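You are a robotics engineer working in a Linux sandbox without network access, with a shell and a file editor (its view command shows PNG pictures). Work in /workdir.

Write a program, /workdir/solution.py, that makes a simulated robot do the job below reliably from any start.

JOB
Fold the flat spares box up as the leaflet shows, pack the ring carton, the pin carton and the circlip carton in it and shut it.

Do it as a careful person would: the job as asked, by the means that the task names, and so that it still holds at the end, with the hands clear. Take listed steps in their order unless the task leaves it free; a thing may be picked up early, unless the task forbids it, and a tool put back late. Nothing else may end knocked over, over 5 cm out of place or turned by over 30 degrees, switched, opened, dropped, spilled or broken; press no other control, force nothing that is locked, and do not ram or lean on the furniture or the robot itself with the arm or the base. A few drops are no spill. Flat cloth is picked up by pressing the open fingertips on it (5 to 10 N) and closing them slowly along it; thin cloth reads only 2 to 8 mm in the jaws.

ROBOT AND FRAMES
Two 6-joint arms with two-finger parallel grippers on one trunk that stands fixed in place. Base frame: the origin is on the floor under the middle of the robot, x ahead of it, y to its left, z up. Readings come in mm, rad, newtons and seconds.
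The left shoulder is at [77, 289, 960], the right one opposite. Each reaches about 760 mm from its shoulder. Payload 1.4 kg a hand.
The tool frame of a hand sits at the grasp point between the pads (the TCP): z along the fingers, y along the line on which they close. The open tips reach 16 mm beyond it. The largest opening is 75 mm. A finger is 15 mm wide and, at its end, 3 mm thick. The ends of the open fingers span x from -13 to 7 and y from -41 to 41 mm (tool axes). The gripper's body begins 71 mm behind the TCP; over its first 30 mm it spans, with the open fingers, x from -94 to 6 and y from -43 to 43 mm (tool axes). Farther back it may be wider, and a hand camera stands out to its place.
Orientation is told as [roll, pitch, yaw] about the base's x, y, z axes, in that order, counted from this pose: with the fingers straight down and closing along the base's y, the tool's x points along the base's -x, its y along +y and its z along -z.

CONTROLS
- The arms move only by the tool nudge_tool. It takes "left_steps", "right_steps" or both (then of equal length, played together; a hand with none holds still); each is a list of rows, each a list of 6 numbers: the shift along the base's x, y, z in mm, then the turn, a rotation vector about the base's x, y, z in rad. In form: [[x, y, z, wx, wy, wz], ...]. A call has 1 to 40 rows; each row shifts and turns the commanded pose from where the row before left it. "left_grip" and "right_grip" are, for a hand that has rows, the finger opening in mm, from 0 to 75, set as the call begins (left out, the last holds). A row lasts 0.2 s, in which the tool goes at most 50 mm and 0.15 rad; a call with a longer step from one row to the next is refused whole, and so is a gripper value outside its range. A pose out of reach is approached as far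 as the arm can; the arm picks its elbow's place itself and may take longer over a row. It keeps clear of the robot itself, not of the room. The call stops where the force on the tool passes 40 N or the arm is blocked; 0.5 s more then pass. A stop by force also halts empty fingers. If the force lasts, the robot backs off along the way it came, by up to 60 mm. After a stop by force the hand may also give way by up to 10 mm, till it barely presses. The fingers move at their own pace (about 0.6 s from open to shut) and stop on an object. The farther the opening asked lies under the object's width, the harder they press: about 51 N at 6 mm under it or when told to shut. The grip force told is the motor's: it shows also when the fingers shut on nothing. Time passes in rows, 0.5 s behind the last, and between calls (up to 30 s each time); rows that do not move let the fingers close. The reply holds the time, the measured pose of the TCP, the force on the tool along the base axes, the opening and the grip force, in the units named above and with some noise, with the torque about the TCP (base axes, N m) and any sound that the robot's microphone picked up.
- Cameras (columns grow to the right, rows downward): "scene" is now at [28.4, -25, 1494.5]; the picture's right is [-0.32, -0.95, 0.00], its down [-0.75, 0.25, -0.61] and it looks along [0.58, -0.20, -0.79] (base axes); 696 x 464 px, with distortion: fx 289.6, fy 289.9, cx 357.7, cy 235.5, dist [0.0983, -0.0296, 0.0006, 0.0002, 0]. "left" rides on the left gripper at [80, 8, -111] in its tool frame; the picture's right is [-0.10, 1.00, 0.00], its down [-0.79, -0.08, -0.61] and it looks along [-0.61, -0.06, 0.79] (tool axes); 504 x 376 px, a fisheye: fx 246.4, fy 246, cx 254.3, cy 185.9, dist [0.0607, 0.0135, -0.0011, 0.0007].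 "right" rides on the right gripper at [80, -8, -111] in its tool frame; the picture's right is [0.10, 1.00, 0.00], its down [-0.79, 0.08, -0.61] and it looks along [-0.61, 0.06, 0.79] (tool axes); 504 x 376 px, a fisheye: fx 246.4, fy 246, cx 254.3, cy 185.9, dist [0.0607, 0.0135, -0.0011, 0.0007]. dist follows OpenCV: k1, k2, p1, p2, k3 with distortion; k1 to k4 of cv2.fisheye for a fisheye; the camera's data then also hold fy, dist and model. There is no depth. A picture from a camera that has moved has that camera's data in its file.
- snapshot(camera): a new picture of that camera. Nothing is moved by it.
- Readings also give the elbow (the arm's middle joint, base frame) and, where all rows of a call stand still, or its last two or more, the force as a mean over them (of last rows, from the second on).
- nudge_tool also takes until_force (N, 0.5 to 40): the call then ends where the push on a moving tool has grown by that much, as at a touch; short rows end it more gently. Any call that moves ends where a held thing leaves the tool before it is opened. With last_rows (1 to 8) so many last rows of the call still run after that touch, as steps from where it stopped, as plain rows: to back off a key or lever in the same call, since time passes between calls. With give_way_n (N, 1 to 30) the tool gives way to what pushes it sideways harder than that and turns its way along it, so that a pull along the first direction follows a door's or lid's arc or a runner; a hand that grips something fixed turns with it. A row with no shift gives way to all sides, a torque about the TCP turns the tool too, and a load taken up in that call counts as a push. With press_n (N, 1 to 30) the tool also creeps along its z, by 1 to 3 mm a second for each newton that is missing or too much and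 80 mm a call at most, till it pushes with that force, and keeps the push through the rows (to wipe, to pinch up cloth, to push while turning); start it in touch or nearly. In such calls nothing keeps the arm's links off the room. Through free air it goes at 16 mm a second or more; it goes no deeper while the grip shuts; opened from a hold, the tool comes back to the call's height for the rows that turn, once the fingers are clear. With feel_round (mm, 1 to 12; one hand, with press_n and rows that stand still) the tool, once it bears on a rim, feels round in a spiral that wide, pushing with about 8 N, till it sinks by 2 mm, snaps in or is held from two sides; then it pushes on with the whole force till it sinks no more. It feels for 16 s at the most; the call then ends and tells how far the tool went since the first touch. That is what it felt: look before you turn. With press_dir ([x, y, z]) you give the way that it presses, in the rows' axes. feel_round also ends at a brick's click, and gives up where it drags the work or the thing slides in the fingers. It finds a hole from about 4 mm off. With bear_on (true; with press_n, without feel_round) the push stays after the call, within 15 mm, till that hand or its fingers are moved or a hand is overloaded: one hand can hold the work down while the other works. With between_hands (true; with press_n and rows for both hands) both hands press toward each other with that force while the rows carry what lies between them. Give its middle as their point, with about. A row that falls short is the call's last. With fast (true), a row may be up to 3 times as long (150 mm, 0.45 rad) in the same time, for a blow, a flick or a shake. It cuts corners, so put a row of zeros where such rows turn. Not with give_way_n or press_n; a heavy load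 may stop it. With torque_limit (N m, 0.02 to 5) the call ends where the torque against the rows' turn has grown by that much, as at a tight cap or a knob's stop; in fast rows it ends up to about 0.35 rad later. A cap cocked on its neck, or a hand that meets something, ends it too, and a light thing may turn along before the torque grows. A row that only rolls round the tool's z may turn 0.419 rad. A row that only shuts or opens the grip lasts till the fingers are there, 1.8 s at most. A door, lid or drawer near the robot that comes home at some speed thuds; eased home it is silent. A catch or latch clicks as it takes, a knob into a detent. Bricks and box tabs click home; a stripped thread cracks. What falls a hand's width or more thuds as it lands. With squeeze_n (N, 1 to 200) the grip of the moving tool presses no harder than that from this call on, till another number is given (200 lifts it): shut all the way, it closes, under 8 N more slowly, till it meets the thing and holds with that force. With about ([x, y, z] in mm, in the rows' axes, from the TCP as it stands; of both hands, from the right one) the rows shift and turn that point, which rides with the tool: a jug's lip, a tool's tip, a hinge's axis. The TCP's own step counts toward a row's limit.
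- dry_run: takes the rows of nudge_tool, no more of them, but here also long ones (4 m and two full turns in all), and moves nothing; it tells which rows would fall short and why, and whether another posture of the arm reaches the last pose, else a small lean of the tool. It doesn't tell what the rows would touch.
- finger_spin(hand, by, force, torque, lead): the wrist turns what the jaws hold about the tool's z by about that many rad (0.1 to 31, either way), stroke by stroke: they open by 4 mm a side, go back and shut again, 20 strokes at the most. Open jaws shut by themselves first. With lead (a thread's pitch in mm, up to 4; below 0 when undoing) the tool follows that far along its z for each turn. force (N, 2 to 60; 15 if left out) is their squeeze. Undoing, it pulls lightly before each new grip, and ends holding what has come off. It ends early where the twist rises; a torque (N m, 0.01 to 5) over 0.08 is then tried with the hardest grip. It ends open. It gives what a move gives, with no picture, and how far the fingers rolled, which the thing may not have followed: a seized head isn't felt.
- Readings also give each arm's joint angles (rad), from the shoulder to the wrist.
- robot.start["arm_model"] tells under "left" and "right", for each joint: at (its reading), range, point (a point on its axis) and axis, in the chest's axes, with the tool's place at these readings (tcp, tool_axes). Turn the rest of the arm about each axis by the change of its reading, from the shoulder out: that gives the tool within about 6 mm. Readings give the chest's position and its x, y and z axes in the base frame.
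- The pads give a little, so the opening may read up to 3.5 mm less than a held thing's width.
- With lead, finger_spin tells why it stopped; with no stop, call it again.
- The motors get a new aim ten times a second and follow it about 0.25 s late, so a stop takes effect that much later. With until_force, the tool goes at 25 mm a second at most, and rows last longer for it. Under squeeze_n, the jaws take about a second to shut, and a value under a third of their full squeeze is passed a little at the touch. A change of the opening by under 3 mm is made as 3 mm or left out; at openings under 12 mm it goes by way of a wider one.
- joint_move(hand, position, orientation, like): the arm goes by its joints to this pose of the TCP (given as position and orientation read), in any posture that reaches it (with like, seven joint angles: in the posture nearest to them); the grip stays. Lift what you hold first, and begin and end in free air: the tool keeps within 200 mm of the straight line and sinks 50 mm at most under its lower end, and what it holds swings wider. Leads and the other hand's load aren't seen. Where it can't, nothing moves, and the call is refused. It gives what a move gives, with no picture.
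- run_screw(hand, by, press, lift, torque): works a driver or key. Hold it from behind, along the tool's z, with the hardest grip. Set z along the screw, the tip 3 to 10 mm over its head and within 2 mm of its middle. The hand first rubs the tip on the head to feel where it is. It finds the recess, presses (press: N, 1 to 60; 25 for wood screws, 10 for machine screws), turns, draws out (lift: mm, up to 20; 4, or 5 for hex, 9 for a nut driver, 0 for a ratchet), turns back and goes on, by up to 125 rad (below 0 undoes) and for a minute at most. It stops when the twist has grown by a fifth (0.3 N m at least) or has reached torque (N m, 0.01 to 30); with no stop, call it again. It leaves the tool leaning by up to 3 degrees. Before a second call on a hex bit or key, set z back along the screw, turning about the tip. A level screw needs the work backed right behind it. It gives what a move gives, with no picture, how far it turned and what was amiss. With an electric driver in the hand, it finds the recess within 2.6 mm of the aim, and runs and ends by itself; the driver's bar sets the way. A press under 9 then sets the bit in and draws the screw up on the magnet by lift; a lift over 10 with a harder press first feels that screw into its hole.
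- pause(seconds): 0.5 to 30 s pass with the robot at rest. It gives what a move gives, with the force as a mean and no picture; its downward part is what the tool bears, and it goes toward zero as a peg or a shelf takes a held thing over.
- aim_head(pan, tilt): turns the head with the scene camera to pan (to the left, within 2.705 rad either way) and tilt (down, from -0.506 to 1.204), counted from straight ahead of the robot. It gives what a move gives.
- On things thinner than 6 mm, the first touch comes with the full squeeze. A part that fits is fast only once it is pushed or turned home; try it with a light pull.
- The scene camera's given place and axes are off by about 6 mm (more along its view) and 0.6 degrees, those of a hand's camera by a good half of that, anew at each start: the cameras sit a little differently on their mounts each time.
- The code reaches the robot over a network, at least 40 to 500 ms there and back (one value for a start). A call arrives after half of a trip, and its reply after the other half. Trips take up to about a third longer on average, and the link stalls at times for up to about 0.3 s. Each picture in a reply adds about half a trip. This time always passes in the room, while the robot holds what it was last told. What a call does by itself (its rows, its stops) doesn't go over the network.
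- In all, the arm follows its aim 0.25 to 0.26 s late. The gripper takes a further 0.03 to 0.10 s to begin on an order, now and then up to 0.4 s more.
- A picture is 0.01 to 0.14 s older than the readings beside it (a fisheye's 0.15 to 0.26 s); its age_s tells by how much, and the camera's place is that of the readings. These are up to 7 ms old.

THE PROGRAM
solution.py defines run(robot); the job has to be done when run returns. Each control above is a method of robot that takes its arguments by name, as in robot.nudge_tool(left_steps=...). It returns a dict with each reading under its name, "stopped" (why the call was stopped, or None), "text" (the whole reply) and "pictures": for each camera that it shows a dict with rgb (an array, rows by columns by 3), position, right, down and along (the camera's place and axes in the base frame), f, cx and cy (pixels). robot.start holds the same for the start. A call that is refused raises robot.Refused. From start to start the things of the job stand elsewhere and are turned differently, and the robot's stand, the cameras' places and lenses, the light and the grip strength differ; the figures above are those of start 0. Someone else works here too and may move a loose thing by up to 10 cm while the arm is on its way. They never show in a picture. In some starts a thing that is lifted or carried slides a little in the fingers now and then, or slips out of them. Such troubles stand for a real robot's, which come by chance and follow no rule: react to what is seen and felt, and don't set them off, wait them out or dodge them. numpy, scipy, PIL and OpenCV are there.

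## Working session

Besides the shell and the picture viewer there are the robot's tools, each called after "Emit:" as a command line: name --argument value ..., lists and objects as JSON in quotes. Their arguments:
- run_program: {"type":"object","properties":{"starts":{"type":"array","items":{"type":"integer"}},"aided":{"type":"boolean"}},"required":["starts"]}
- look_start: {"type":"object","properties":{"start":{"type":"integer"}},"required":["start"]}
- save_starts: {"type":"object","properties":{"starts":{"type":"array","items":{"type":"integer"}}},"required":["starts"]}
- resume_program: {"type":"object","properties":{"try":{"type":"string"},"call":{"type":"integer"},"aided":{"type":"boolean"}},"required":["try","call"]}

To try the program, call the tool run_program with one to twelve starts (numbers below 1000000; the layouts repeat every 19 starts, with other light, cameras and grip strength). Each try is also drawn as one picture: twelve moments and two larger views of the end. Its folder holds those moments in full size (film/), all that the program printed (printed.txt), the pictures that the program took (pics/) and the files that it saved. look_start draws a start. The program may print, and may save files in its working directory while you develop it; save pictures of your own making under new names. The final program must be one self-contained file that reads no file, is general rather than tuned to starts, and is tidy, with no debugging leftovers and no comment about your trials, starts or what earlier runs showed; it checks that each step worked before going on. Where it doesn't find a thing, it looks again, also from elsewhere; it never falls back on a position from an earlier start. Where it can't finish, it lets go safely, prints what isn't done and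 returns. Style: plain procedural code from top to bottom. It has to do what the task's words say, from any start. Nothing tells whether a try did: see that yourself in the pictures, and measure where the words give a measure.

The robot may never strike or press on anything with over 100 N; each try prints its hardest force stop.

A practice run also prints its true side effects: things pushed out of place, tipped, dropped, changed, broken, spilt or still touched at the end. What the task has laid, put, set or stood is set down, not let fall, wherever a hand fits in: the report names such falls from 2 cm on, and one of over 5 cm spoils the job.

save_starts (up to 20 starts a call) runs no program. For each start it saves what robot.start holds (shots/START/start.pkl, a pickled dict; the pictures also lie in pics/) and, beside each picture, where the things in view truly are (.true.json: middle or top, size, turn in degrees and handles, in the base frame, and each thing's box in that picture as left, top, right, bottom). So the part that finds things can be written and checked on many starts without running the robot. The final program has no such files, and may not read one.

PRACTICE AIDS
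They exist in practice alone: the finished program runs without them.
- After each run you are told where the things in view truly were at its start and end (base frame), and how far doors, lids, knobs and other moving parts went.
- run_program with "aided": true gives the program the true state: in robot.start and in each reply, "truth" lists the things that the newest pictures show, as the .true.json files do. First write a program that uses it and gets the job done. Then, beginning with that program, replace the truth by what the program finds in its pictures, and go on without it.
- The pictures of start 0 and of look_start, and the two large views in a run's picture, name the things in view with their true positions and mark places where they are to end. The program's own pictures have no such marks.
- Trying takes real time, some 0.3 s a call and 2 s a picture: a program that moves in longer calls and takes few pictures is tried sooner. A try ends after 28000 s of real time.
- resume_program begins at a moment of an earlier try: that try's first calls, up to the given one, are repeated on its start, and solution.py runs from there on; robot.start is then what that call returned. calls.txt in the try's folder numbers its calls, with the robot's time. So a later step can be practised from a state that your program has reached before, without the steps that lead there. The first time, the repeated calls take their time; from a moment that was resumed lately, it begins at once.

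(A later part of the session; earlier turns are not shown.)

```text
truly, at the start (base frame, mm): flat spares box middle [509.0, 208.0, 741.0], turned 13.0 degrees; ring carton middle [574.0, -42.0, 749.0], turned 146.0 degrees; flat spares box inside top [509.0, 209.0, 743.0], turned 13.0 degrees; pin carton middle [499.0, -83.0, 750.0], turned 90.0 degrees; circlip carton middle [517.0, -164.0, 749.0], turned 143.0 degrees; flat spares box left side middle [392.0, 181.0, 741.0], turned to 0.0 degrees (shut 90.0, open 0.0); flat spares box left back ear middle [371.0, 274.0, 741.0], turned to 0.0 degrees (shut 90.0, open 0.0); flat spares box left front ear middle [414.0, 86.0, 741.0], turned to -0.0 degrees (shut 90.0, open 0.0); flat spares box left lid wing middle [360.0, 368.0, 741.0], turned to 0.0 degrees (shut 90.0, open 0.0); flat spares box back wall middle [488.0, 301.0, 741.0], turned to -0.0 degrees (shut 90.0, open 0.0); flat spares box front wall middle [531.0, 114.0, 741.0], turned to -0.0 degrees (shut 90.0, open 0.0); flat spares box wall top middle [537.0, 88.0, 741.0], turned to -0.0 degrees (shut 90.0, open 0.0); flat spares box lid middle [468.0, 389.0, 741.0], turned to 0.0 degrees (shut 90.0, open 0.0); flat spares box inner wall middle [543.0, 62.0, 741.0], turned to 0.0 degrees (shut 90.0, open 0.0); flat spares box right side middle [627.0, 235.0, 741.0], turned to 0.0 degrees (shut 90.0, open 0.0); flat spares box lid flap middle [448.0, 473.0, 741.0], turned to 0.0 degrees (shut 90.0, open 0.0)
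truly, at the end (base frame, mm): flat spares box inside top [440.0, 43.0, 743.0], turned 0.0 degrees; flat spares box left back ear middle [369.0, 109.0, 766.0], turned to 89.6 degrees (shut 90.0, open 0.0); flat spares box back wall middle [439.0, 114.0, 766.0], turned to 87.5 degrees (shut 90.0, open 0.0); flat spares box left lid wing middle [347.0, 46.0, 769.0], turned to 88.8 degrees (shut 90.0, open 0.0); flat spares box lid middle [440.0, 49.0, 787.0], turned to 94.6 degrees (shut 90.0, open 0.0); flat spares box left side middle [343.0, 41.0, 766.0], turned to 89.6 degrees (shut 90.0, open 0.0)
truly, parts that move: flat spares box left side turns from 90 (shut) to 0 (open) degrees: 0 at the start, 0 to 134.7 on the way, 89.6 at the end; flat spares box left back ear turns from 90 (shut) to 0 (open) degrees: 0 at the start, -1.1 to 155 on the way, 89.6 at the end; flat spares box left front ear turns from 90 (shut) to 0 (open) degrees: -0 at the start, -1.1 to 132.6 on the way, 89.6 at the end; flat spares box left lid wing turns from 90 (shut) to 0 (open) degrees: 0 at the start, -0.2 to 155.7 on the way, 88.8 at the end; flat spares box back wall turns from 90 (shut) to 0 (open) degrees: -0 at the start, -0.4 to 90.5 on the way, 87.5 at the end; flat spares box front wall turns from 90 (shut) to 0 (open) degrees: -0 at the start, -0.1 to 99.2 on the way, 89.5 at the end; flat spares box wall top turns from 90 (shut) to 0 (open) degrees: -0 at the start, -0 to 95 on the way, 79.3 at the end; flat spares box lid turns from 90 (shut) to 0 (open) degrees: 0 at the start, 0 to 94.6 on the way, 94.6 at the end

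start 122: the program ran to its end; ended at 1469 s after 726 calls; force stops 0; side effects: none; picture: runs/114_start122/film.png
truly, at the start (base frame, mm): flat spares box middle [317.0, 106.0, 741.0], turned -22.0 degrees; ring carton middle [224.0, -187.0, 749.0], turned -103.0 degrees; flat spares box inside top [318.0, 108.0, 743.0], turned -22.0 degrees; pin carton middle [206.0, -80.0, 750.0], turned -97.0 degrees; circlip carton middle [395.0, -174.0, 749.0], turned -171.0 degrees; flat spares box back wall middle [353.0, 195.0, 741.0], turned to -0.0 degrees (shut 90.0, open 0.0); flat spares box front wall middle [282.0, 17.0, 741.0], turned to -0.0 degrees (shut 90.0, open 0.0); flat spares box left side middle [205.0, 151.0, 741.0], turned to 0.0 degrees (shut 90.0, open 0.0); flat spares box right side middle [430.0, 62.0, 741.0], turned to 0.0 degrees (shut 90.0, open 0.0); flat spares box wall top middle [272.0, -8.0, 741.0], turned to -0.0 degrees (shut 90.0, open 0.0); flat spares box right front ear middle [394.0, -28.0, 741.0], turned to -0.0 degrees (shut 90.0, open 0.0); flat spares box left back ear middle [240.0, 239.0, 741.0], turned to 0.0 degrees (shut 90.0, open 0.0); flat spares box left front ear middle [170.0, 60.0, 741.0], turned to -0.0 degrees (shut 90.0, open 0.0); flat spares box right back ear middle [464.0, 151.0, 741.0], turned to 0.0 degrees (shut 90.0, open 0.0); flat spares box inner wall middle [262.0, -33.0, 741.0], turned to -0.0 degrees (shut 90.0, open 0.0); flat spares box lid middle [386.0, 280.0, 741.0], turned to -0.0 degrees (shut 90.0, open 0.0)
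truly, at the end (base frame, mm): flat spares box middle [414.0, 46.0, 741.0], turned 1.0 degrees; flat spares box inside top [414.0, 48.0, 743.0], turned 1.0 degrees; flat spares box left back ear middle [343.0, 113.0, 766.0], turned to 89.7 degrees (shut 90.0, open 0.0); flat spares box back wall middle [413.0, 119.0, 766.0], turned to 87.5 degrees (shut 90.0, open 0.0); leaflet middle [634.0, 200.0, 873.0], turned -90.0 degrees; flat spares box lid middle [414.0, 53.0, 787.0], turned to 94.7 degrees (shut 90.0, open 0.0); flat spares box left lid wing middle [321.0, 50.0, 769.0], turned to 88.3 degrees (shut 90.0, open 0.0); flat spares box left side middle [317.0, 45.0, 766.0], turned to 89.6 degrees (shut 90.0, open 0.0); flat spares box wall top middle [415.0, -23.0, 790.0], turned to 81.3 degrees (shut 90.0, open 0.0)
truly, parts that move: flat spares box back wall turns from 90 (shut) to 0 (open) degrees: -0 at the start, -0.3 to 90.6 on the way, 87.5 at the end; flat spares box front wall turns from 90 (shut) to 0 (open) degrees: -0 at the start, -0 to 103.6 on the way, 89.5 at the end; flat spares box left side turns from 90 (shut) to 0 (open) degrees: 0 at the start, 0 to 132.1 on the way, 89.6 at the end; flat spares box right side turns from 90 (shut) to 0 (open) degrees: 0 at the start, 0 to 134.4 on the way, 88.8 at the end; flat spares box wall top turns from 90 (shut) to 0 (open) degrees: -0 at the start, -0 to 98.8 on the way, 81.3 at the end; flat spares box right front ear turns from 90 (shut) to 0 (open) degrees: -0 at the start, -0.6 to 145.4 on the way, 89.6 at the end; flat spares box left back ear turns from 90 (shut) to 0 (open) degrees: 0 at the start, 0 to 156.7 on the way, 89.7 at the end; flat spares box left front ear turns from 90 (shut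) to 0 (open) degrees: -0 at the start, -0 to 140.1 on the way, 89.6 at the end

start 123: the program ran to its end; ended at 1264 s after 664 calls; force stops 0; side effects: none; picture: runs/114_start123/film.png
truly, at the start (base frame, mm): flat spares box middle [494.0, 115.0, 741.0], turned 0.0 degrees; ring carton middle [457.0, -171.0, 749.0], turned -111.0 degrees; flat spares box inside top [494.0, 117.0, 743.0], turned 0.0 degrees; pin carton middle [669.0, -77.0, 750.0], turned 165.0 degrees; circlip carton middle [362.0, -132.0, 749.0], turned -41.0 degrees; flat spares box left side middle [374.0, 115.0, 741.0], turned to 0.0 degrees (shut 90.0, open 0.0); flat spares box left front ear middle [374.0, 17.0, 741.0], turned to -0.0 degrees (shut 90.0, open 0.0); flat spares box left back ear middle [373.0, 210.0, 741.0], turned to 0.0 degrees (shut 90.0, open 0.0); flat spares box left lid wing middle [383.0, 304.0, 741.0], turned to 0.0 degrees (shut 90.0, open 0.0); flat spares box front wall middle [495.0, 19.0, 741.0], turned to -0.0 degrees (shut 90.0, open 0.0); flat spares box wall top middle [495.0, -8.0, 741.0], turned to -0.0 degrees (shut 90.0, open 0.0); flat spares box back wall middle [494.0, 211.0, 741.0], turned to -0.0 degrees (shut 90.0, open 0.0); flat spares box inner wall middle [495.0, -35.0, 741.0], turned to 0.0 degrees (shut 90.0, open 0.0); flat spares box lid middle [493.0, 302.0, 741.0], turned to 0.0 degrees (shut 90.0, open 0.0); flat spares box right side middle [615.0, 116.0, 741.0], turned to 0.0 degrees (shut 90.0, open 0.0)
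truly, at the end (base frame, mm): flat spares box inside top [428.0, 46.0, 743.0], turned 29.0 degrees; flat spares box back wall middle [393.0, 107.0, 766.0], turned to 87.6 degrees (shut 90.0, open 0.0); flat spares box lid middle [425.0, 50.0, 786.0], turned to 95.2 degrees (shut 90.0, open 0.0); flat spares box right side middle [513.0, 92.0, 766.0], turned to 89.7 degrees (shut 90.0, open 0.0)
truly, parts that move: flat spares box left side turns from 90 (shut) to 0 (open) degrees: 0 at the start, 0 to 131 on the way, 89.7 at the end; flat spares box left front ear turns from 90 (shut) to 0 (open) degrees: -0 at the start, -0 to 138 on the way, 89.6 at the end; flat spares box left back ear turns from 90 (shut) to 0 (open) degrees: 0 at the start, 0 to 153.4 on the way, 89.8 at the end; flat spares box left lid wing turns from 90 (shut) to 0 (open) degrees: 0 at the start, 0 to 151.2 on the way, 87.8 at the end; flat spares box front wall turns from 90 (shut) to 0 (open) degrees: -0 at the start, -0.1 to 99.6 on the way, 89.5 at the end; flat spares box wall top turns from 90 (shut) to 0 (open) degrees: -0 at the start, -0 to 94.8 on the way, 79.1 at the end; flat spares box back wall turns from 90 (shut) to 0 (open) degrees: -0 at the start, -0.3 to 90.6 on the way, 87.6 at the end; flat spares box inner wall turns from 90 (shut) to 0 (open) degrees: 0 at the start, -1.3 to 109.9 on the way, 99.9 at the end

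start 124: the program ran to its end; ended at 1441 s after 698 calls; force stops 0; side effects: kit rings was dropped, not set down; ring carton was let fall 6 cm into its place; picture: runs/114_start124/film.png
truly, at the start (base frame, mm): flat spares box middle [331.0, 113.0, 741.0], turned 15.0 degrees; ring carton middle [319.0, -183.0, 749.0], turned 128.0 degrees; flat spares box inside top [331.0, 114.0, 743.0], turned 15.0 degrees; pin carton middle [199.0, -94.0, 750.0], turned -164.0 degrees; circlip carton middle [416.0, -123.0, 749.0], turned 89.0 degrees; flat spares box back wall middle [307.0, 205.0, 741.0], turned to -0.0 degrees (shut 90.0, open 0.0); flat spares box left side middle [214.0, 82.0, 741.0], turned to 0.0 degrees (shut 90.0, open 0.0); flat spares box front wall middle [355.0, 20.0, 741.0], turned to -0.0 degrees (shut 90.0, open 0.0); flat spares box wall top middle [362.0, -7.0, 741.0], turned to -0.0 degrees (shut 90.0, open 0.0); flat spares box left back ear middle [191.0, 175.0, 741.0], turned to 0.0 degrees (shut 90.0, open 0.0); flat spares box right side middle [448.0, 143.0, 741.0], turned to 0.0 degrees (shut 90.0, open 0.0); flat spares box left front ear middle [239.0, -12.0, 741.0], turned to -0.0 degrees (shut 90.0, open 0.0); flat spares box inner wall middle [369.0, -33.0, 741.0], turned to -0.0 degrees (shut 90.0, open 0.0); flat spares box right back ear middle [424.0, 235.0, 741.0], turned to 0.0 degrees (shut 90.0, open 0.0); flat spares box right front ear middle [472.0, 49.0, 741.0], turned to -0.0 degrees (shut 90.0, open 0.0); flat spares box lid middle [284.0, 293.0, 741.0], turned to -0.0 degrees (shut 90.0, open 0.0)
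truly, at the end (base frame, mm): flat spares box middle [400.0, 53.0, 741.0], turned 3.0 degrees; flat spares box inside top [400.0, 54.0, 743.0], turned 3.0 degrees; flat spares box left back ear middle [327.0, 118.0, 766.0], turned to 89.4 degrees (shut 90.0, open 0.0); flat spares box back wall middle [397.0, 125.0, 766.0], turned to 87.4 degrees (shut 90.0, open 0.0); flat spares box lid middle [400.0, 60.0, 788.0], turned to 93.8 degrees (shut 90.0, open 0.0); leaflet middle [617.0, 181.0, 873.0], turned -90.0 degrees; flat spares box left lid wing middle [308.0, 53.0, 770.0], turned to 87.7 degrees (shut 90.0, open 0.0); flat spares box left side middle [304.0, 48.0, 766.0], turned to 89.4 degrees (shut 90.0, open 0.0)
truly, parts that move: flat spares box back wall turns from 90 (shut) to 0 (open) degrees: -0 at the start, -0.5 to 90.6 on the way, 87.4 at the end; flat spares box left side turns from 90 (shut) to 0 (open) degrees: 0 at the start, 0 to 131.8 on the way, 89.4 at the end; flat spares box front wall turns from 90 (shut) to 0 (open) degrees: -0 at the start, -0 to 101.6 on the way, 89.4 at the end; flat spares box wall top turns from 90 (shut) to 0 (open) degrees: -0 at the start, -0 to 98.7 on the way, 85 at the end; flat spares box left back ear turns from 90 (shut) to 0 (open) degrees: 0 at the start, 0 to 156.6 on the way, 89.4 at the end; flat spares box right side turns from 90 (shut) to 0 (open) degrees: 0 at the start, 0 to 133.5 on the way, 89.4 at the end; flat spares box left front ear turns from 90 (shut) to 0 (open) degrees: -0 at the start, -0 to 134.5 on the way, 89.6 at the end; flat spares box inner wall turns from 90 (shut) to 0 (open) degrees: -0 at the start, -0 to 108.3 on the way, 94.1 at the end

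start 125: the program ran to its end; ended at 1760 s after 733 calls; force stops 0; side effects: none; picture: runs/114_start125/film.png
truly, at the start (base frame, mm): flat spares box middle [378.0, 106.0, 741.0], turned 20.0 degrees; ring carton middle [284.0, -132.0, 749.0], turned 124.0 degrees; flat spares box inside top [377.0, 107.0, 743.0], turned 20.0 degrees; pin carton middle [454.0, -94.0, 750.0], turned -67.0 degrees; circlip carton middle [444.0, -179.0, 749.0], turned 69.0 degrees; flat spares box left side middle [264.0, 65.0, 741.0], turned to 0.0 degrees (shut 90.0, open 0.0); flat spares box left back ear middle [232.0, 155.0, 741.0], turned to 0.0 degrees (shut 90.0, open 0.0); flat spares box left front ear middle [297.0, -27.0, 741.0], turned to -0.0 degrees (shut 90.0, open 0.0); flat spares box inner wall middle [428.0, -36.0, 741.0], turned to -0.0 degrees (shut 90.0, open 0.0); flat spares box back wall middle [346.0, 196.0, 741.0], turned to -0.0 degrees (shut 90.0, open 0.0); flat spares box wall top middle [419.0, -10.0, 741.0], turned to -0.0 degrees (shut 90.0, open 0.0); flat spares box front wall middle [410.0, 15.0, 741.0], turned to -0.0 degrees (shut 90.0, open 0.0); flat spares box left lid wing middle [210.0, 247.0, 741.0], turned to 0.0 degrees (shut 90.0, open 0.0); flat spares box lid middle [315.0, 281.0, 741.0], turned to -0.0 degrees (shut 90.0, open 0.0); flat spares box right side middle [491.0, 146.0, 741.0], turned to 0.0 degrees (shut 90.0, open 0.0); flat spares box right back ear middle [459.0, 236.0, 741.0], turned to 0.0 degrees (shut 90.0, open 0.0)
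truly, at the end (base frame, mm): flat spares box middle [429.0, -28.0, 741.0], turned 2.0 degrees; flat spares box inside top [429.0, -27.0, 743.0], turned 2.0 degrees; flat spares box wall top middle [432.0, -97.0, 790.0], turned to 89.6 degrees (shut 90.0, open 0.0); flat spares box front wall middle [432.0, -100.0, 766.0], turned to 89.4 degrees (shut 90.0, open 0.0); flat spares box inner wall middle [432.0, -93.0, 766.0], turned to 89.5 degrees (shut 90.0, open 0.0); flat spares box lid flap middle [432.0, -89.0, 770.0], turned to 86.9 degrees (shut 90.0, open 0.0); flat spares box left back ear middle [357.0, 38.0, 766.0], turned to 89.4 degrees (shut 90.0, open 0.0); leaflet middle [667.0, 214.0, 873.0], turned -90.0 degrees; flat spares box left side middle [333.0, -32.0, 766.0], turned to 89.7 degrees (shut 90.0, open 0.0); flat spares box left lid wing middle [337.0, -28.0, 771.0], turned to 88.8 degrees (shut 90.0, open 0.0); flat spares box back wall middle [427.0, 44.0, 766.0], turned to 87.3 degrees (shut 90.0, open 0.0)
truly, parts that move: flat spares box left side turns from 90 (shut) to 0 (open) degrees: 0 at the start, 0 to 135 on the way, 89.7 at the end; flat spares box left back ear turns from 90 (shut) to 0 (open) degrees: 0 at the start, -1.4 to 153.9 on the way, 89.4 at the end; flat spares box left front ear turns from 90 (shut) to 0 (open) degrees: -0 at the start, -1.4 to 135.9 on the way, 89.6 at the end; flat spares box inner wall turns from 90 (shut) to 0 (open) degrees: -0 at the start, -1.2 to 109.2 on the way, 89.5 at the end; flat spares box back wall turns from 90 (shut) to 0 (open) degrees: -0 at the start, -0.2 to 90.6 on the way, 87.3 at the end; flat spares box wall top turns from 90 (shut) to 0 (open) degrees: -0 at the start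, -0 to 98 on the way, 89.6 at the end; flat spares box front wall turns from 90 (shut) to 0 (open) degrees: -0 at the start, -0 to 98.2 on the way, 89.4 at the end; flat spares box left lid wing turns from 90 (shut) to 0 (open) degrees: 0 at the start, 0 to 153.8 on the way, 88.8 at the end

start 126: the program ran to its end; ended at 1278 s after 645 calls; force stops 0; side effects: none; picture: runs/114_start126/film.png
truly, at the start (base frame, mm): flat spares box middle [449.0, 51.0, 741.0], turned -15.0 degrees; ring carton middle [368.0, -212.0, 749.0], turned -168.0 degrees; flat spares box inside top [449.0, 53.0, 743.0], turned -15.0 degrees; pin carton middle [533.0, -213.0, 750.0], turned 163.0 degrees; circlip carton middle [604.0, -146.0, 749.0], turned 81.0 degrees; flat spares box left side middle [333.0, 83.0, 741.0], turned to 0.0 degrees (shut 90.0, open 0.0); flat spares box left front ear middle [307.0, -11.0, 741.0], turned to -0.0 degrees (shut 90.0, open 0.0); flat spares box left back ear middle [358.0, 175.0, 741.0], turned to 0.0 degrees (shut 90.0, open 0.0); flat spares box inner wall middle [409.0, -94.0, 741.0], turned to 0.0 degrees (shut 90.0, open 0.0); flat spares box front wall middle [423.0, -41.0, 741.0], turned to -0.0 degrees (shut 90.0, open 0.0); flat spares box left lid wing middle [393.0, 263.0, 741.0], turned to 0.0 degrees (shut 90.0, open 0.0); flat spares box back wall middle [474.0, 143.0, 741.0], turned to -0.0 degrees (shut 90.0, open 0.0); flat spares box wall top middle [416.0, -68.0, 741.0], turned to -0.0 degrees (shut 90.0, open 0.0); flat spares box lid middle [499.0, 231.0, 741.0], turned to 0.0 degrees (shut 90.0, open 0.0); flat spares box right front ear middle [539.0, -75.0, 741.0], turned to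 -0.0 degrees (shut 90.0, open 0.0); flat spares box right side middle [565.0, 19.0, 741.0], turned to 0.0 degrees (shut 90.0, open 0.0)
truly, at the end (base frame, mm): flat spares box inside top [457.0, 7.0, 743.0], turned 35.0 degrees; flat spares box back wall middle [417.0, 66.0, 766.0], turned to 87.5 degrees (shut 90.0, open 0.0); flat spares box left side middle [378.0, -49.0, 766.0], turned to 89.7 degrees (shut 90.0, open 0.0); flat spares box left lid wing middle [379.0, -43.0, 769.0], turned to 88.0 degrees (shut 90.0, open 0.0)
truly, parts that move: flat spares box left side turns from 90 (shut) to 0 (open) degrees: 0 at the start, 0 to 134.7 on the way, 89.7 at the end; flat spares box left front ear turns from 90 (shut) to 0 (open) degrees: -0 at the start, -0.9 to 131.1 on the way, 89.6 at the end; flat spares box left back ear turns from 90 (shut) to 0 (open) degrees: 0 at the start, -0.9 to 152.2 on the way, 89.4 at the end; flat spares box inner wall turns from 90 (shut) to 0 (open) degrees: 0 at the start, -1.3 to 109.7 on the way, 89.4 at the end; flat spares box front wall turns from 90 (shut) to 0 (open) degrees: -0 at the start, -0.1 to 98.8 on the way, 89.4 at the end; flat spares box left lid wing turns from 90 (shut) to 0 (open) degrees: 0 at the start, 0 to 153.3 on the way, 88 at the end; flat spares box back wall turns from 90 (shut) to 0 (open) degrees: -0 at the start, -0.3 to 90.6 on the way, 87.5 at the end; flat spares box wall top turns from 90 (shut) to 0 (open) degrees: -0 at the start, -0 to 98.5 on the way, 89.7 at the end

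start 127: the program ran to its end; ended at 1388 s after 667 calls; force stops 0; side effects: none; picture: runs/114_start127/film.png
truly, at the start (base frame, mm): flat spares box middle [459.0, 157.0, 741.0], turned 20.0 degrees; ring carton middle [509.0, -105.0, 749.0], turned 111.0 degrees; flat spares box inside top [458.0, 159.0, 743.0], turned 20.0 degrees; pin carton middle [408.0, -192.0, 750.0], turned -41.0 degrees; circlip carton middle [630.0, -114.0, 749.0], turned -91.0 degrees; flat spares box left side middle [345.0, 117.0, 741.0], turned to 0.0 degrees (shut 90.0, open 0.0); flat spares box left back ear middle [314.0, 206.0, 741.0], turned to 0.0 degrees (shut 90.0, open 0.0); flat spares box left front ear middle [378.0, 25.0, 741.0], turned to -0.0 degrees (shut 90.0, open 0.0); flat spares box back wall middle [427.0, 247.0, 741.0], turned to -0.0 degrees (shut 90.0, open 0.0); flat spares box front wall middle [491.0, 67.0, 741.0], turned to -0.0 degrees (shut 90.0, open 0.0); flat spares box left lid wing middle [292.0, 299.0, 741.0], turned to 0.0 degrees (shut 90.0, open 0.0); flat spares box wall top middle [500.0, 41.0, 741.0], turned to -0.0 degrees (shut 90.0, open 0.0); flat spares box inner wall middle [509.0, 16.0, 741.0], turned to -0.0 degrees (shut 90.0, open 0.0); flat spares box lid middle [397.0, 333.0, 741.0], turned to -0.0 degrees (shut 90.0, open 0.0); flat spares box right side middle [573.0, 197.0, 741.0], turned to 0.0 degrees (shut 90.0, open 0.0); flat spares box right back ear middle [541.0, 287.0, 741.0], turned to 0.0 degrees (shut 90.0, open 0.0)
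truly, at the end (base frame, mm): flat spares box inside top [418.0, 42.0, 743.0], turned 31.0 degrees; flat spares box back wall middle [381.0, 103.0, 766.0], turned to 87.4 degrees (shut 90.0, open 0.0); flat spares box lid middle [415.0, 47.0, 787.0], turned to 94.3 degrees (shut 90.0, open 0.0); flat spares box right side middle [502.0, 91.0, 766.0], turned to 89.5 degrees (shut 90.0, open 0.0)
truly, parts that move: flat spares box left side turns from 90 (shut) to 0 (open) degrees: 0 at the start, 0 to 133.4 on the way, 89.5 at the end; flat spares box left back ear turns from 90 (shut) to 0 (open) degrees: 0 at the start, 0 to 153.4 on the way, 89.4 at the end; flat spares box left front ear turns from 90 (shut) to 0 (open) degrees: -0 at the start, -0 to 137.4 on the way, 89.6 at the end; flat spares box back wall turns from 90 (shut) to 0 (open) degrees: -0 at the start, -0.7 to 90.6 on the way, 87.4 at the end; flat spares box front wall turns from 90 (shut) to 0 (open) degrees: -0 at the start, -0.1 to 96.2 on the way, 89.4 at the end; flat spares box left lid wing turns from 90 (shut) to 0 (open) degrees: 0 at the start, -1.1 to 153.7 on the way, 88 at the end; flat spares box wall top turns from 90 (shut) to 0 (open) degrees: -0 at the start, -0 to 97.9 on the way, 89.6 at the end; flat spares box inner wall turns from 90 (shut) to 0 (open) degrees: -0 at the start, -0.2 to 109.7 on the way, 89.6 at the end

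start 128: the program ran to its end; ended at 1427 s after 676 calls; force stops 1, the hardest at 40 N; side effects: none; picture: runs/114_start128/film.png
truly, at the start (base frame, mm): flat spares box middle [301.0, 43.0, 741.0], turned 7.0 degrees; ring carton middle [238.0, -277.0, 749.0], turned -94.0 degrees; flat spares box inside top [301.0, 45.0, 743.0], turned 7.0 degrees; pin carton middle [200.0, -173.0, 750.0], turned 138.0 degrees; circlip carton middle [333.0, -280.0, 749.0], turned -172.0 degrees; flat spares box front wall middle [312.0, -52.0, 741.0], turned to -0.0 degrees (shut 90.0, open 0.0); flat spares box wall top middle [315.0, -79.0, 741.0], turned to -0.0 degrees (shut 90.0, open 0.0); flat spares box left side middle [181.0, 29.0, 741.0], turned to 0.0 degrees (shut 90.0, open 0.0); flat spares box left front ear middle [192.0, -68.0, 741.0], turned to -0.0 degrees (shut 90.0, open 0.0); flat spares box inner wall middle [318.0, -106.0, 741.0], turned to -0.0 degrees (shut 90.0, open 0.0); flat spares box back wall middle [290.0, 138.0, 741.0], turned to -0.0 degrees (shut 90.0, open 0.0); flat spares box right side middle [421.0, 57.0, 741.0], turned to 0.0 degrees (shut 90.0, open 0.0); flat spares box left back ear middle [170.0, 124.0, 741.0], turned to 0.0 degrees (shut 90.0, open 0.0); flat spares box right front ear middle [432.0, -40.0, 741.0], turned to -0.0 degrees (shut 90.0, open 0.0); flat spares box right back ear middle [410.0, 151.0, 741.0], turned to 0.0 degrees (shut 90.0, open 0.0); flat spares box lid middle [280.0, 228.0, 741.0], turned to -0.0 degrees (shut 90.0, open 0.0)
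truly, at the end (base frame, mm): flat spares box middle [378.0, 52.0, 741.0], turned 21.0 degrees; flat spares box inside top [377.0, 54.0, 743.0], turned 21.0 degrees; flat spares box back wall middle [352.0, 120.0, 766.0], turned to 87.5 degrees (shut 90.0, open 0.0); flat spares box lid middle [375.0, 59.0, 787.0], turned to 94.5 degrees (shut 90.0, open 0.0); flat spares box right side middle [468.0, 87.0, 766.0], turned to 89.7 degrees (shut 90.0, open 0.0); leaflet middle [611.0, 131.0, 873.0], turned -87.0 degrees; flat spares box left front ear middle [340.0, -36.0, 766.0], turned to 89.6 degrees (shut 90.0, open 0.0); flat spares box left lid wing middle [290.0, 23.0, 769.0], turned to 88.2 degrees (shut 90.0, open 0.0)
truly, parts that move: flat spares box front wall turns from 90 (shut) to 0 (open) degrees: -0 at the start, -0.1 to 98.7 on the way, 89.5 at the end; flat spares box wall top turns from 90 (shut) to 0 (open) degrees: -0 at the start, -0 to 98 on the way, 80.2 at the end; flat spares box left side turns from 90 (shut) to 0 (open) degrees: 0 at the start, 0 to 134.1 on the way, 89.7 at the end; flat spares box left front ear turns from 90 (shut) to 0 (open) degrees: -0 at the start, -0 to 129.5 on the way, 89.6 at the end; flat spares box inner wall turns from 90 (shut) to 0 (open) degrees: -0 at the start, -0 to 108.5 on the way, 98.8 at the end; flat spares box back wall turns from 90 (shut) to 0 (open) degrees: -0 at the start, -0.6 to 90.6 on the way, 87.5 at the end; flat spares box right side turns from 90 (shut) to 0 (open) degrees: 0 at the start, 0 to 133.9 on the way, 89.7 at the end; flat spares box left back ear turns from 90 (shut) to 0 (open) degrees: 0 at the start, 0 to 153.3 on the way, 89.5 at the end

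start 129: the program ran to its end; ended at 1424 s after 698 calls; force stops 0; side effects: none; picture: runs/114_start129/film.png
truly, at the start (base frame, mm): flat spares box middle [355.0, 105.0, 741.0], turned 15.0 degrees; ring carton middle [355.0, -171.0, 749.0], turned -72.0 degrees; flat spares box inside top [355.0, 107.0, 743.0], turned 15.0 degrees; pin carton middle [435.0, -197.0, 750.0], turned 33.0 degrees; circlip carton middle [459.0, -111.0, 749.0], turned -172.0 degrees; flat spares box left side middle [239.0, 74.0, 741.0], turned to 0.0 degrees (shut 90.0, open 0.0); flat spares box left back ear middle [214.0, 166.0, 741.0], turned to 0.0 degrees (shut 90.0, open 0.0); flat spares box left front ear middle [264.0, -20.0, 741.0], turned to -0.0 degrees (shut 90.0, open 0.0); flat spares box inner wall middle [394.0, -40.0, 741.0], turned to -0.0 degrees (shut 90.0, open 0.0); flat spares box wall top middle [387.0, -14.0, 741.0], turned to -0.0 degrees (shut 90.0, open 0.0); flat spares box back wall middle [331.0, 198.0, 741.0], turned to -0.0 degrees (shut 90.0, open 0.0); flat spares box front wall middle [380.0, 13.0, 741.0], turned to -0.0 degrees (shut 90.0, open 0.0); flat spares box left lid wing middle [200.0, 260.0, 741.0], turned to 0.0 degrees (shut 90.0, open 0.0); flat spares box lid middle [307.0, 285.0, 741.0], turned to -0.0 degrees (shut 90.0, open 0.0); flat spares box right side middle [472.0, 136.0, 741.0], turned to 0.0 degrees (shut 90.0, open 0.0); flat spares box right back ear middle [447.0, 228.0, 741.0], turned to 0.0 degrees (shut 90.0, open 0.0)
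truly, at the end (base frame, mm): flat spares box middle [412.0, 45.0, 741.0], turned 1.0 degrees; flat spares box inside top [412.0, 46.0, 743.0], turned 1.0 degrees; flat spares box left back ear middle [341.0, 112.0, 766.0], turned to 89.4 degrees (shut 90.0, open 0.0); flat spares box back wall middle [410.0, 117.0, 766.0], turned to 87.4 degrees (shut 90.0, open 0.0); leaflet middle [630.0, 273.0, 873.0], turned -90.0 degrees; flat spares box lid middle [411.0, 52.0, 789.0], turned to 93.1 degrees (shut 90.0, open 0.0); flat spares box left lid wing middle [319.0, 47.0, 771.0], turned to 87.8 degrees (shut 90.0, open 0.0); flat spares box left side middle [315.0, 43.0, 766.0], turned to 89.6 degrees (shut 90.0, open 0.0)
truly, parts that move: flat spares box left side turns from 90 (shut) to 0 (open) degrees: 0 at the start, 0 to 133.5 on the way, 89.6 at the end; flat spares box left back ear turns from 90 (shut) to 0 (open) degrees: 0 at the start, 0 to 156 on the way, 89.4 at the end; flat spares box left front ear turns from 90 (shut) to 0 (open) degrees: -0 at the start, -0 to 138.9 on the way, 89.6 at the end; flat spares box inner wall turns from 90 (shut) to 0 (open) degrees: -0 at the start, -1.3 to 108.1 on the way, 89.6 at the end; flat spares box wall top turns from 90 (shut) to 0 (open) degrees: -0 at the start, -0 to 98.9 on the way, 89.6 at the end; flat spares box back wall turns from 90 (shut) to 0 (open) degrees: -0 at the start, -0.6 to 90.6 on the way, 87.4 at the end; flat spares box front wall turns from 90 (shut) to 0 (open) degrees: -0 at the start, -0 to 102.9 on the way, 89.4 at the end; flat spares box left lid wing turns from 90 (shut) to 0 (open) degrees: 0 at the start, 0 to 150.4 on the way, 87.8 at the end
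```

```bash
cd /workdir; ./p "" 130 '!!|--- (end|fail)|Error|thud'; ./p "" 100 MISS | awk '/^==/{n=0;print;next} n++<2'
```

```text
== 114_start120
 283 !! the box did not follow the hand  s- 92 TILT 2
 374 !! the box does not look as it should  s- 79 fe- 80 s+ 79 fe+ 80 fr 57 rim 37 in 66
 411 !! the inner wall was not caught  s- 72 fe- 77 s+ 75 fe+ 79 fr 57 rim 17 in 33
 454 !! the inner wall has sprung open 
 487 !! the inner wall was not caught  s- 72 fe- 77 s+ 75 fe+ 79 fr 37 rim 20 in 42
 529 !! the inner wall has sprung open 
 571 !! the inner wall has sprung open 
 579 !! the inner wall's tabs have not clicked home 
--- fail at call 579, clock 1262
== 114_start121
 358 !! the right hand cannot reach where it is needed  s- 88 fe- 90 s+ 88 fe+ 90 fr 90 rim 73 in 107
 554 !! the box does not look as it should  bk 20
--- end at call 680, clock 1437
== 114_start122
--- end at call 726, clock 1468
== 114_start123
 523 !! a carton is not in the jaws 
--- end at call 664, clock 1263
== 114_start124
 515 !! the box does not look as it should  bk 21
 629 !! the box does not look as it should 
--- end at call 698, clock 1440
== 114_start125
 626 !! the box does not look as it should 
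 664 !! the box does not look as it should 
--- end at call 733, clock 1758
== 114_start126
 577 !! the box does not look as it should 
--- end at call 645, clock 1278
== 114_start127
--- end at call 667, clock 1387
== 114_start128
--- end at call 676, clock 1426
== 114_start129
--- end at call 698, clock 1423
== 114_start93
--- end at call 631, clock 1320
== 114_start98
 326 !! the right hand cannot reach where it is needed  s- 88 fe- 90 s+ 88 fe+ 90 fr 90 rim 72 in 108
 511 !! the box does not look as it should  bk 15 lid 24 flp 58 TILT 2
--- end at call 670, clock 1403
== 114_start120
  75 r 56/74 box 428 57 y-3 (-0 -2 -1) s- 76 be- 0/12MISS
  79 l 92/104 box 428 57 y-3 (-0 -1 -2) be- 0/12MISS
== 114_start121
  73 r 126/197 box 507 207 y13 (+7 +1 +0) s- 78/81 fe- -1/71MISS
  77 l 85/98 box 507 206 y13 (+5 +2 +0) fe- -1/71MISS
== 114_start122
 150 r 73/82 box 415 46 y7 (-4 -1 +0) fe- 76 be- 0/24MISS
 156 l 71/86 box 414 46 y7 (-4 -1 +0) be- 0/13MISS
== 114_start123
== 114_start124
 140 r 54/57 box 378 92 y6 (-1 +0 +1) s- 77/74 be- 0/-12MISS
== 114_start125
  73 r 50/52 box 374 105 y19 (-3 +1 +1) s- 79/76 be- -1/12MISS
  79 l 63/64 box 374 105 y19 (-3 +1 +1) be- -1/24MISS
== 114_start126
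 228 l 43/59 box 413 87 y-8 (-8 +5 +0) s+ 77/73 fe+ 77/63MISS
 236 A 229/229 box 413 87 y-8 (-8 +4 +1) fe- 76/110MISS be- 74/83
== 114_start127
== 114_start128
 240 r 46/52 box 409 -109 y21 (-2 +3 +1) s- 78 fe- 74/88MISS
 246 l 54/63 box 409 -109 y21 (-2 +3 +0) fe- 74/88MISS
== 114_start129
 420 l 126/171 box 363 88 y29 (-1 +4 +1) flp 21/3MISS
== 114_start93
 204 l 91/103 box 409 93 y-15 (-3 -1 +0) be- 84/2MISS
 209 l 46/50 box 409 93 y-15 (-3 -1 -0) be- 84/2MISS
== 114_start98
 176 r 22/80 box 419 194 y-15 (-8 +3 +1) fe+ 78/94MISS
 182 l 104/109 box 419 194 y-15 (-8 +2 +1) fe+ 78/94MISS
```

```bash
cd /workdir; cat src/m_pack.py; for s in 121 124; do grep -v '^$' runs/114_start$s/out.txt | sed -n '/--- pack_cartons/,/--- shut_box/p' | cut -c1-220; done
```

```text
# ---------------------------------------------------------------- packing

CARTON_SQUEEZE, CARRY_HEIGHT = 7.0, 70.0
CLEAR_MIDDLE, CLEAR_HALF = np.array([0.0, 4.0]), np.array([83.0, 53.0])  # the floor that wings and flap leave free


def carton_grips(twist, lean, tilt):
    """Tool rotations in a carton's frame. The fingers lean along its held faces and tilt across them."""
    return spin(2, twist) @ spin(1, -lean) @ spin(0, tilt) @ DOWN


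def grip_positions(rots, middles, base, opening):
    """Tool positions at which the fingers' ends lie round cartons at middles that stand at the height base."""
    claws = turned(rots, claw_points(0))
    lowest = claws[..., 2].min(-1)
    low = (claws[..., 2] < lowest[..., None] + 9)[..., None]
    positions = middles - (claws * low).sum(-2) / low.sum(-2)
    positions[..., 2] = base + 3.5 - lowest + np.abs(rots[..., 2, 1]) * opening / 2
    return positions


def floor_slots(job, name):
    """Places (u, v, turn) on the box's floor for a carton, and their costs, which are least at the box's ends."""
    size = CARTON_SIZE[name]
    slots = grid_points(np.arange(-72, 73, 8), [-20, -8, 4, 16, 28], np.arange(4) * np.pi / 2)
    half = np.abs(spin(2, slots[:, 2]) @ size)[:, :2] / 2
    spare = CLEAR_HALF - np.abs(slots[:, :2] - CLEAR_MIDDLE) - half
    costs = 0.03 * spare[:, 0] + 0.1 * (half[:, 0] - half.min()) + 0.01 * np.abs(slots[:, 1] - CLEAR_MIDDLE[1])
    for other, (middle, axes) in job.packed.items():
        gaps = np.abs(slots[:, :2] - middle[:2]) - half - (np.abs(axes) @ CARTON_SIZE[other])[:2] / 2
        costs += crowding(gaps.max(1), 5, 16)
    keep = (spare.min(1) > 4) & (costs < 5)
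    return slots[keep], costs[keep] - costs[keep].min(initial=5)


def table_slots(job, name):
    """Free places (u, v, turn) on the table from which a carton is easy to take, and their costs."""
    spots = grid_points(np.arange(275, 520, 15), np.arange(-330, 330, 15), [job.x[2]])
    spots = spots[[cv2.pointPolygonTest(job.footing, (x, y), True) > -8 for x, y, _ in spots]]
    others = SimpleNamespace(**{**vars(job), "packed": [name, *job.packed]})
    card = [panel_distance(panel, pose, spots + up * EZ) for panel, pose in zip(PANELS, present_panels(job)) for up in (0, 40)]
    costs = (crowding(np.min(card + [thing_gaps(others, spots)], 0), 55, 95)
             + ((spots[:, 0] - 380) / 150) ** 2 + np.linalg.norm(spots - job.cartons[name][0], axis=1) / 400)
    best = np.argsort(costs)[:12]
    turns = np.arange(0, 360, 20) * DEG
    slots = [[u, v, angle] for u, v, _ in local(box_pose(job.x), spots[best]) for angle in turns]
    return np.reshape(slots, (-1, 3)), np.repeat(costs[best], len(turns))


def over_carton(positions, rots):
    """Where the hand waits before it takes a carton: a little above it, and from there back along the fingers."""
    return positions + 24 * EZ + rots[..., 2] * (CARRY_HEIGHT - 24) / rots[..., 2:, 2]


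def rate_reaches(job, hand, starts, positions, rots, opening):
    """Costs of going down from starts to these poses."""
    paths = np.stack([starts, positions + 24 * EZ, positions], 1)
    rated = path_costs(job, hand, paths, np.repeat(rots[:, None], 3, 1), opening, [present_panels(job)] * 3, np.zeros(3))
    balls = local(box_pose(job.x), rated.balls[:, -1])
    for name, pose in job.packed.items():
        gaps = block_gaps(pose, CARTON_SIZE[name] / 2, balls) - RADII
        rated.costs += crowding(gaps.min(1, initial=99), 2, 8)
    costs = np.full(len(positions), np.inf)
    costs[rated.keep] = rated.costs
    return costs


def plan_pack(job, move):
    size, (middle, axes) = CARTON_SIZE[move.name], job.cartons[move.name]
    slots, slot_costs = move.slots(job, move.name)
    leans = np.arange(-49, 50, 7) * DEG
    twists, tilts, _ = grid_points([0, -12, 12], [0, -8, 8, -15, 15], [0]).T * DEG
    slot, drop_lean = np.divmod(np.arange(len(slots) * len(leans)), len(leans))
    best = NO_PLAN
    for hand in HANDS if len(slots) else ():
        for quarter in range(4):
            width = size[1 - quarter % 2]
            opening = min(width + 24, WIDE)
            grips = carton_grips(twists[:, None] + quarter * np.pi / 2, leans, tilts[:, None])
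            picks = axes @ grips.reshape(-1, 3, 3)
            ends = grip_positions(picks, middle, table_height(job), opening)
            pick_costs = (rate_reaches(job, hand, over_carton(ends, picks), ends, picks, opening).reshape(-1, len(leans))
                          + leans ** 2 + ((twists / (12 * DEG)) ** 2 + (tilts * (width + 16) / 7) ** 2)[:, None])
            askew = pick_costs.min(1).argmin()
            if pick_costs.min() >= best.total:
                continue
            turns = spin(2, slots[slot, 2]) @ grips[askew, drop_lean]
            drops = box_pose(job.x)[1] @ turns
            ends = grip_positions(drops, in_box(job, slots[slot] * [1, 1, 0]), job.x[2] + HALF_CARD, width + 9)
            costs = (rate_reaches(job, hand, ends + CARRY_HEIGHT * EZ, ends, drops, width + 9) + slot_costs[slot]
                     + pick_costs[askew, :, None] + ((leans[:, None] - leans[drop_lean]) / (12 * DEG)) ** 2)
            i, k = np.unravel_index(costs.argmin(), costs.shape)
            if costs[i, k] < best.total:
                best = SimpleNamespace(hand=hand, total=costs[i, k], width=width, opening=opening,
                                       rot=axes @ grips[askew, i], slot=slots[slot[k]], drop_rot=turns[k])
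    return best


def pick_carton(job, name, plan):
    """Takes a carton up. Returns False if it lies elsewhere than the plan thought."""
    hand, (middle, axes) = plan.hand, job.cartons[name]
    position = grip_positions(plan.rot, middle, table_height(job), plan.opening)
    travel(job, hand, (over_carton(position, plan.rot), plan.rot), plan.opening)
    wait(job, 0.5)
    if not find_carton(job, take_view(job, hand), name, middle, 130):
        del job.cartons[name]
        return False
    order = 4 if name == "ring" else 2
    twist = wrap(order * heading_of(axes.T @ job.cartons[name][1][:, 0])) / order
    if np.linalg.norm(job.cartons[name][0] - middle) > 22 or abs(twist) > 14 * DEG:
        return False
    middle, axes, rot = job.cartons[name][0], spin(2, twist) @ axes, spin(2, twist) @ plan.rot
    position = grip_positions(rot, middle, table_height(job), plan.opening)
    slide(job, hand, (position + 24 * EZ, rot), 14)
    settle(job, hand, (position + 24 * EZ, rot))
    slide(job, hand, (position, rot), 7)
    del job.cartons[name]
    shut_jaws(job, hand, CARTON_SQUEEZE)
    check_load(job, plan)
    job.arms[hand].load = local(tool_pose(job, hand), place((middle, axes), CARTON_POINTS * CARTON_SIZE[name]))
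    slide(job, hand, (position + 24 * EZ, rot), 10)
    slide(job, hand, (over_carton(position, rot), rot), 14)
    check_load(job, plan)
    return True


def check_load(job, plan):
    if not plan.width - 6 < job.arms[plan.hand].opening < plan.width + 7:
        raise Failed("a carton is not in the jaws")


def drop_pose(job, plan):
    """The point of the tool and its load that will touch the floor first, where it is to be, and the tool's rotation."""
    rot = box_pose(job.x)[1] @ plan.drop_rot
    load = job.arms[plan.hand].load
    lowest = min((load @ rot[2]).min(), rot[2] @ lowest_point(rot))
    tip = load.mean(0) + (lowest - load.mean(0) @ rot[2]) * rot[2]
    return in_box(job, [*plan.slot[:2], HALF_CARD]), rot, tip


def pack_carton(job, move, plan):
    hand = plan.hand
    if job.arms[hand].holds is not None:
        stand_off(job, hand)
    park(job, OTHER[hand])
    if not pick_carton(job, move.name, plan):
        return
    point, rot, tip = drop_pose(job, plan)
    travel(job, hand, at_tip(point + CARRY_HEIGHT * EZ, rot, tip))
    check_load(job, plan)
    glance(job, hand)
    point, rot, tip = drop_pose(job, plan)
    settle(job, hand, at_tip(point + 58 * EZ, rot, tip), tip)
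    slide(job, hand, at_tip(point + 18 * EZ, rot, tip), 12, tip=tip)
    check_load(job, plan)
    touch_down(job, hand, point, rot, tip)
    through(job, hand, [tip_place(job, hand, tip) + 0.5 * EZ] * 2, rot, tip)
    open_jaws(job, hand, job.arms[hand].opening + 10)
    slide(job, hand, at_tip(point + (CARRY_HEIGHT + 10) * EZ, rot, tip), 12, tip=tip)
    loosen(job, 1.5)
    find_carton(job, look(job, hand), move.name, point, 60)


def lies_inside(job, name):
    corners = local(box_pose(job.x), place(job.cartons[name], CARTON_POINTS * CARTON_SIZE[name]))
    return (np.abs(corners[:, :2] - CLEAR_MIDDLE) < CLEAR_HALF + 5).all()


def pack_move(job, name):
    """A carton that lies too near or too far to be packed in one go is first put down at a better place."""
    move = SimpleNamespace(planner=plan_pack, player=pack_carton, liked=FLAT_STANDS + WING_STANDS, fair=3.0,
                           panel="lid", name=name, slots=floor_slots)
    if not 280 < job.cartons[name][0][0] < 520 and plan_pack(job, move).total > move.fair:
        move.slots, move.fair = table_slots, 6.0
    return move


def pack_cartons(job):
    for name in CARTON_SIZE:
        for attempt in range(9):
            if name not in job.cartons:
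                let_go(job)
                if search_cartons(job, [name]):
                    raise Failed(f"the {name} carton was not found")
            if lies_inside(job, name):
                box, (middle, axes) = box_pose(job.x), job.cartons[name]
                job.packed[name] = local(box, middle), box[1].T @ axes
                break
            try_move(job, pack_move(job, name), attempt // 2)
        else:
            raise Failed(f"the {name} carton is not in the box")


--- pack_cartons at call 534, clock 1220
 534 >> pack lid: r 0.0/0.6 at [-48.   4.   2.] z [ 56.  11. -82.] hold [0, 0] [ -0.   0. 100.] var 0.0 1s
 554 !! the box does not look as it should  bk 20
 554 r 80/119 box 463 109 y45 (+11 -3 +1)
 564 A 232/235 box 462 109 y45 (+5 +2 +1)
 567 >> pack lid: l 0.0/1.6 at [64.  4.  2.] z [ 40. -41. -82.] hold [0, 0] [  0.   0. 100.] var 0.0 1s
 578 l 88/107 box 462 109 y45 (+0 +3 +1)
 589 >> pack lid: r 0.0/1.4 at [16.  4.  2.] z [ 56.  11. -82.] hold [0, 0] [  0.   0. 100.] var 0.0 0s
 602 r 105/119 box 463 109 y45 (-2 +4 +0)
--- shut_box at call 614, clock 1341
--- pack_cartons at call 495, clock 1069
 495 >> pack lid: r 0.0/0.1 at [-48.   4.   0.] z [   0.   -0. -100.] hold [0, 0] [ -0.  -0. 100.] var 0.0 1s
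 515 !! the box does not look as it should  bk 21
 515 r 61/101 box 372 57 y23 (+6 -12 +1)
 523 A 198/205 box 372 57 y23 (-1 +1 +0)
 526 >> slide l at [-50. -68.  24.] from [371.  58.  23.] to [395. 105.   0.]
 528 l 108/115 box 372 57 y23 (-1 +0 +0)
 536 l 113/124 box 396 104 y1 (+0 +1 -0)
 536 >> pack lid: r 0.0/3.0 at [ -79. -179.    5.] z [-58.  -4. -81.] hold [0, 0] [  0.  -0. 100.] var 0.0 5s
 548 r 98/117 box 396 104 y1 (+0 +2 -1)
 559 >> pack lid: l 0.0/0.3 at [56.  4.  2.] z [  5. -11. -99.] hold [0, 0] [  0.   0. 100.] var 0.0 1s
 574 l 92/122 box 396 104 y1 (-2 +2 -1)
 582 >> pack lid: r 0.0/0.4 at [16.  4.  2.] z [ 47.  -1. -88.] hold [0, 0] [  0.  -0. 100.] var 0.0 1s
 595 r 96/111 box 396 104 y1 (-0 +2 -0)
--- shut_box at call 606, clock 1272
```

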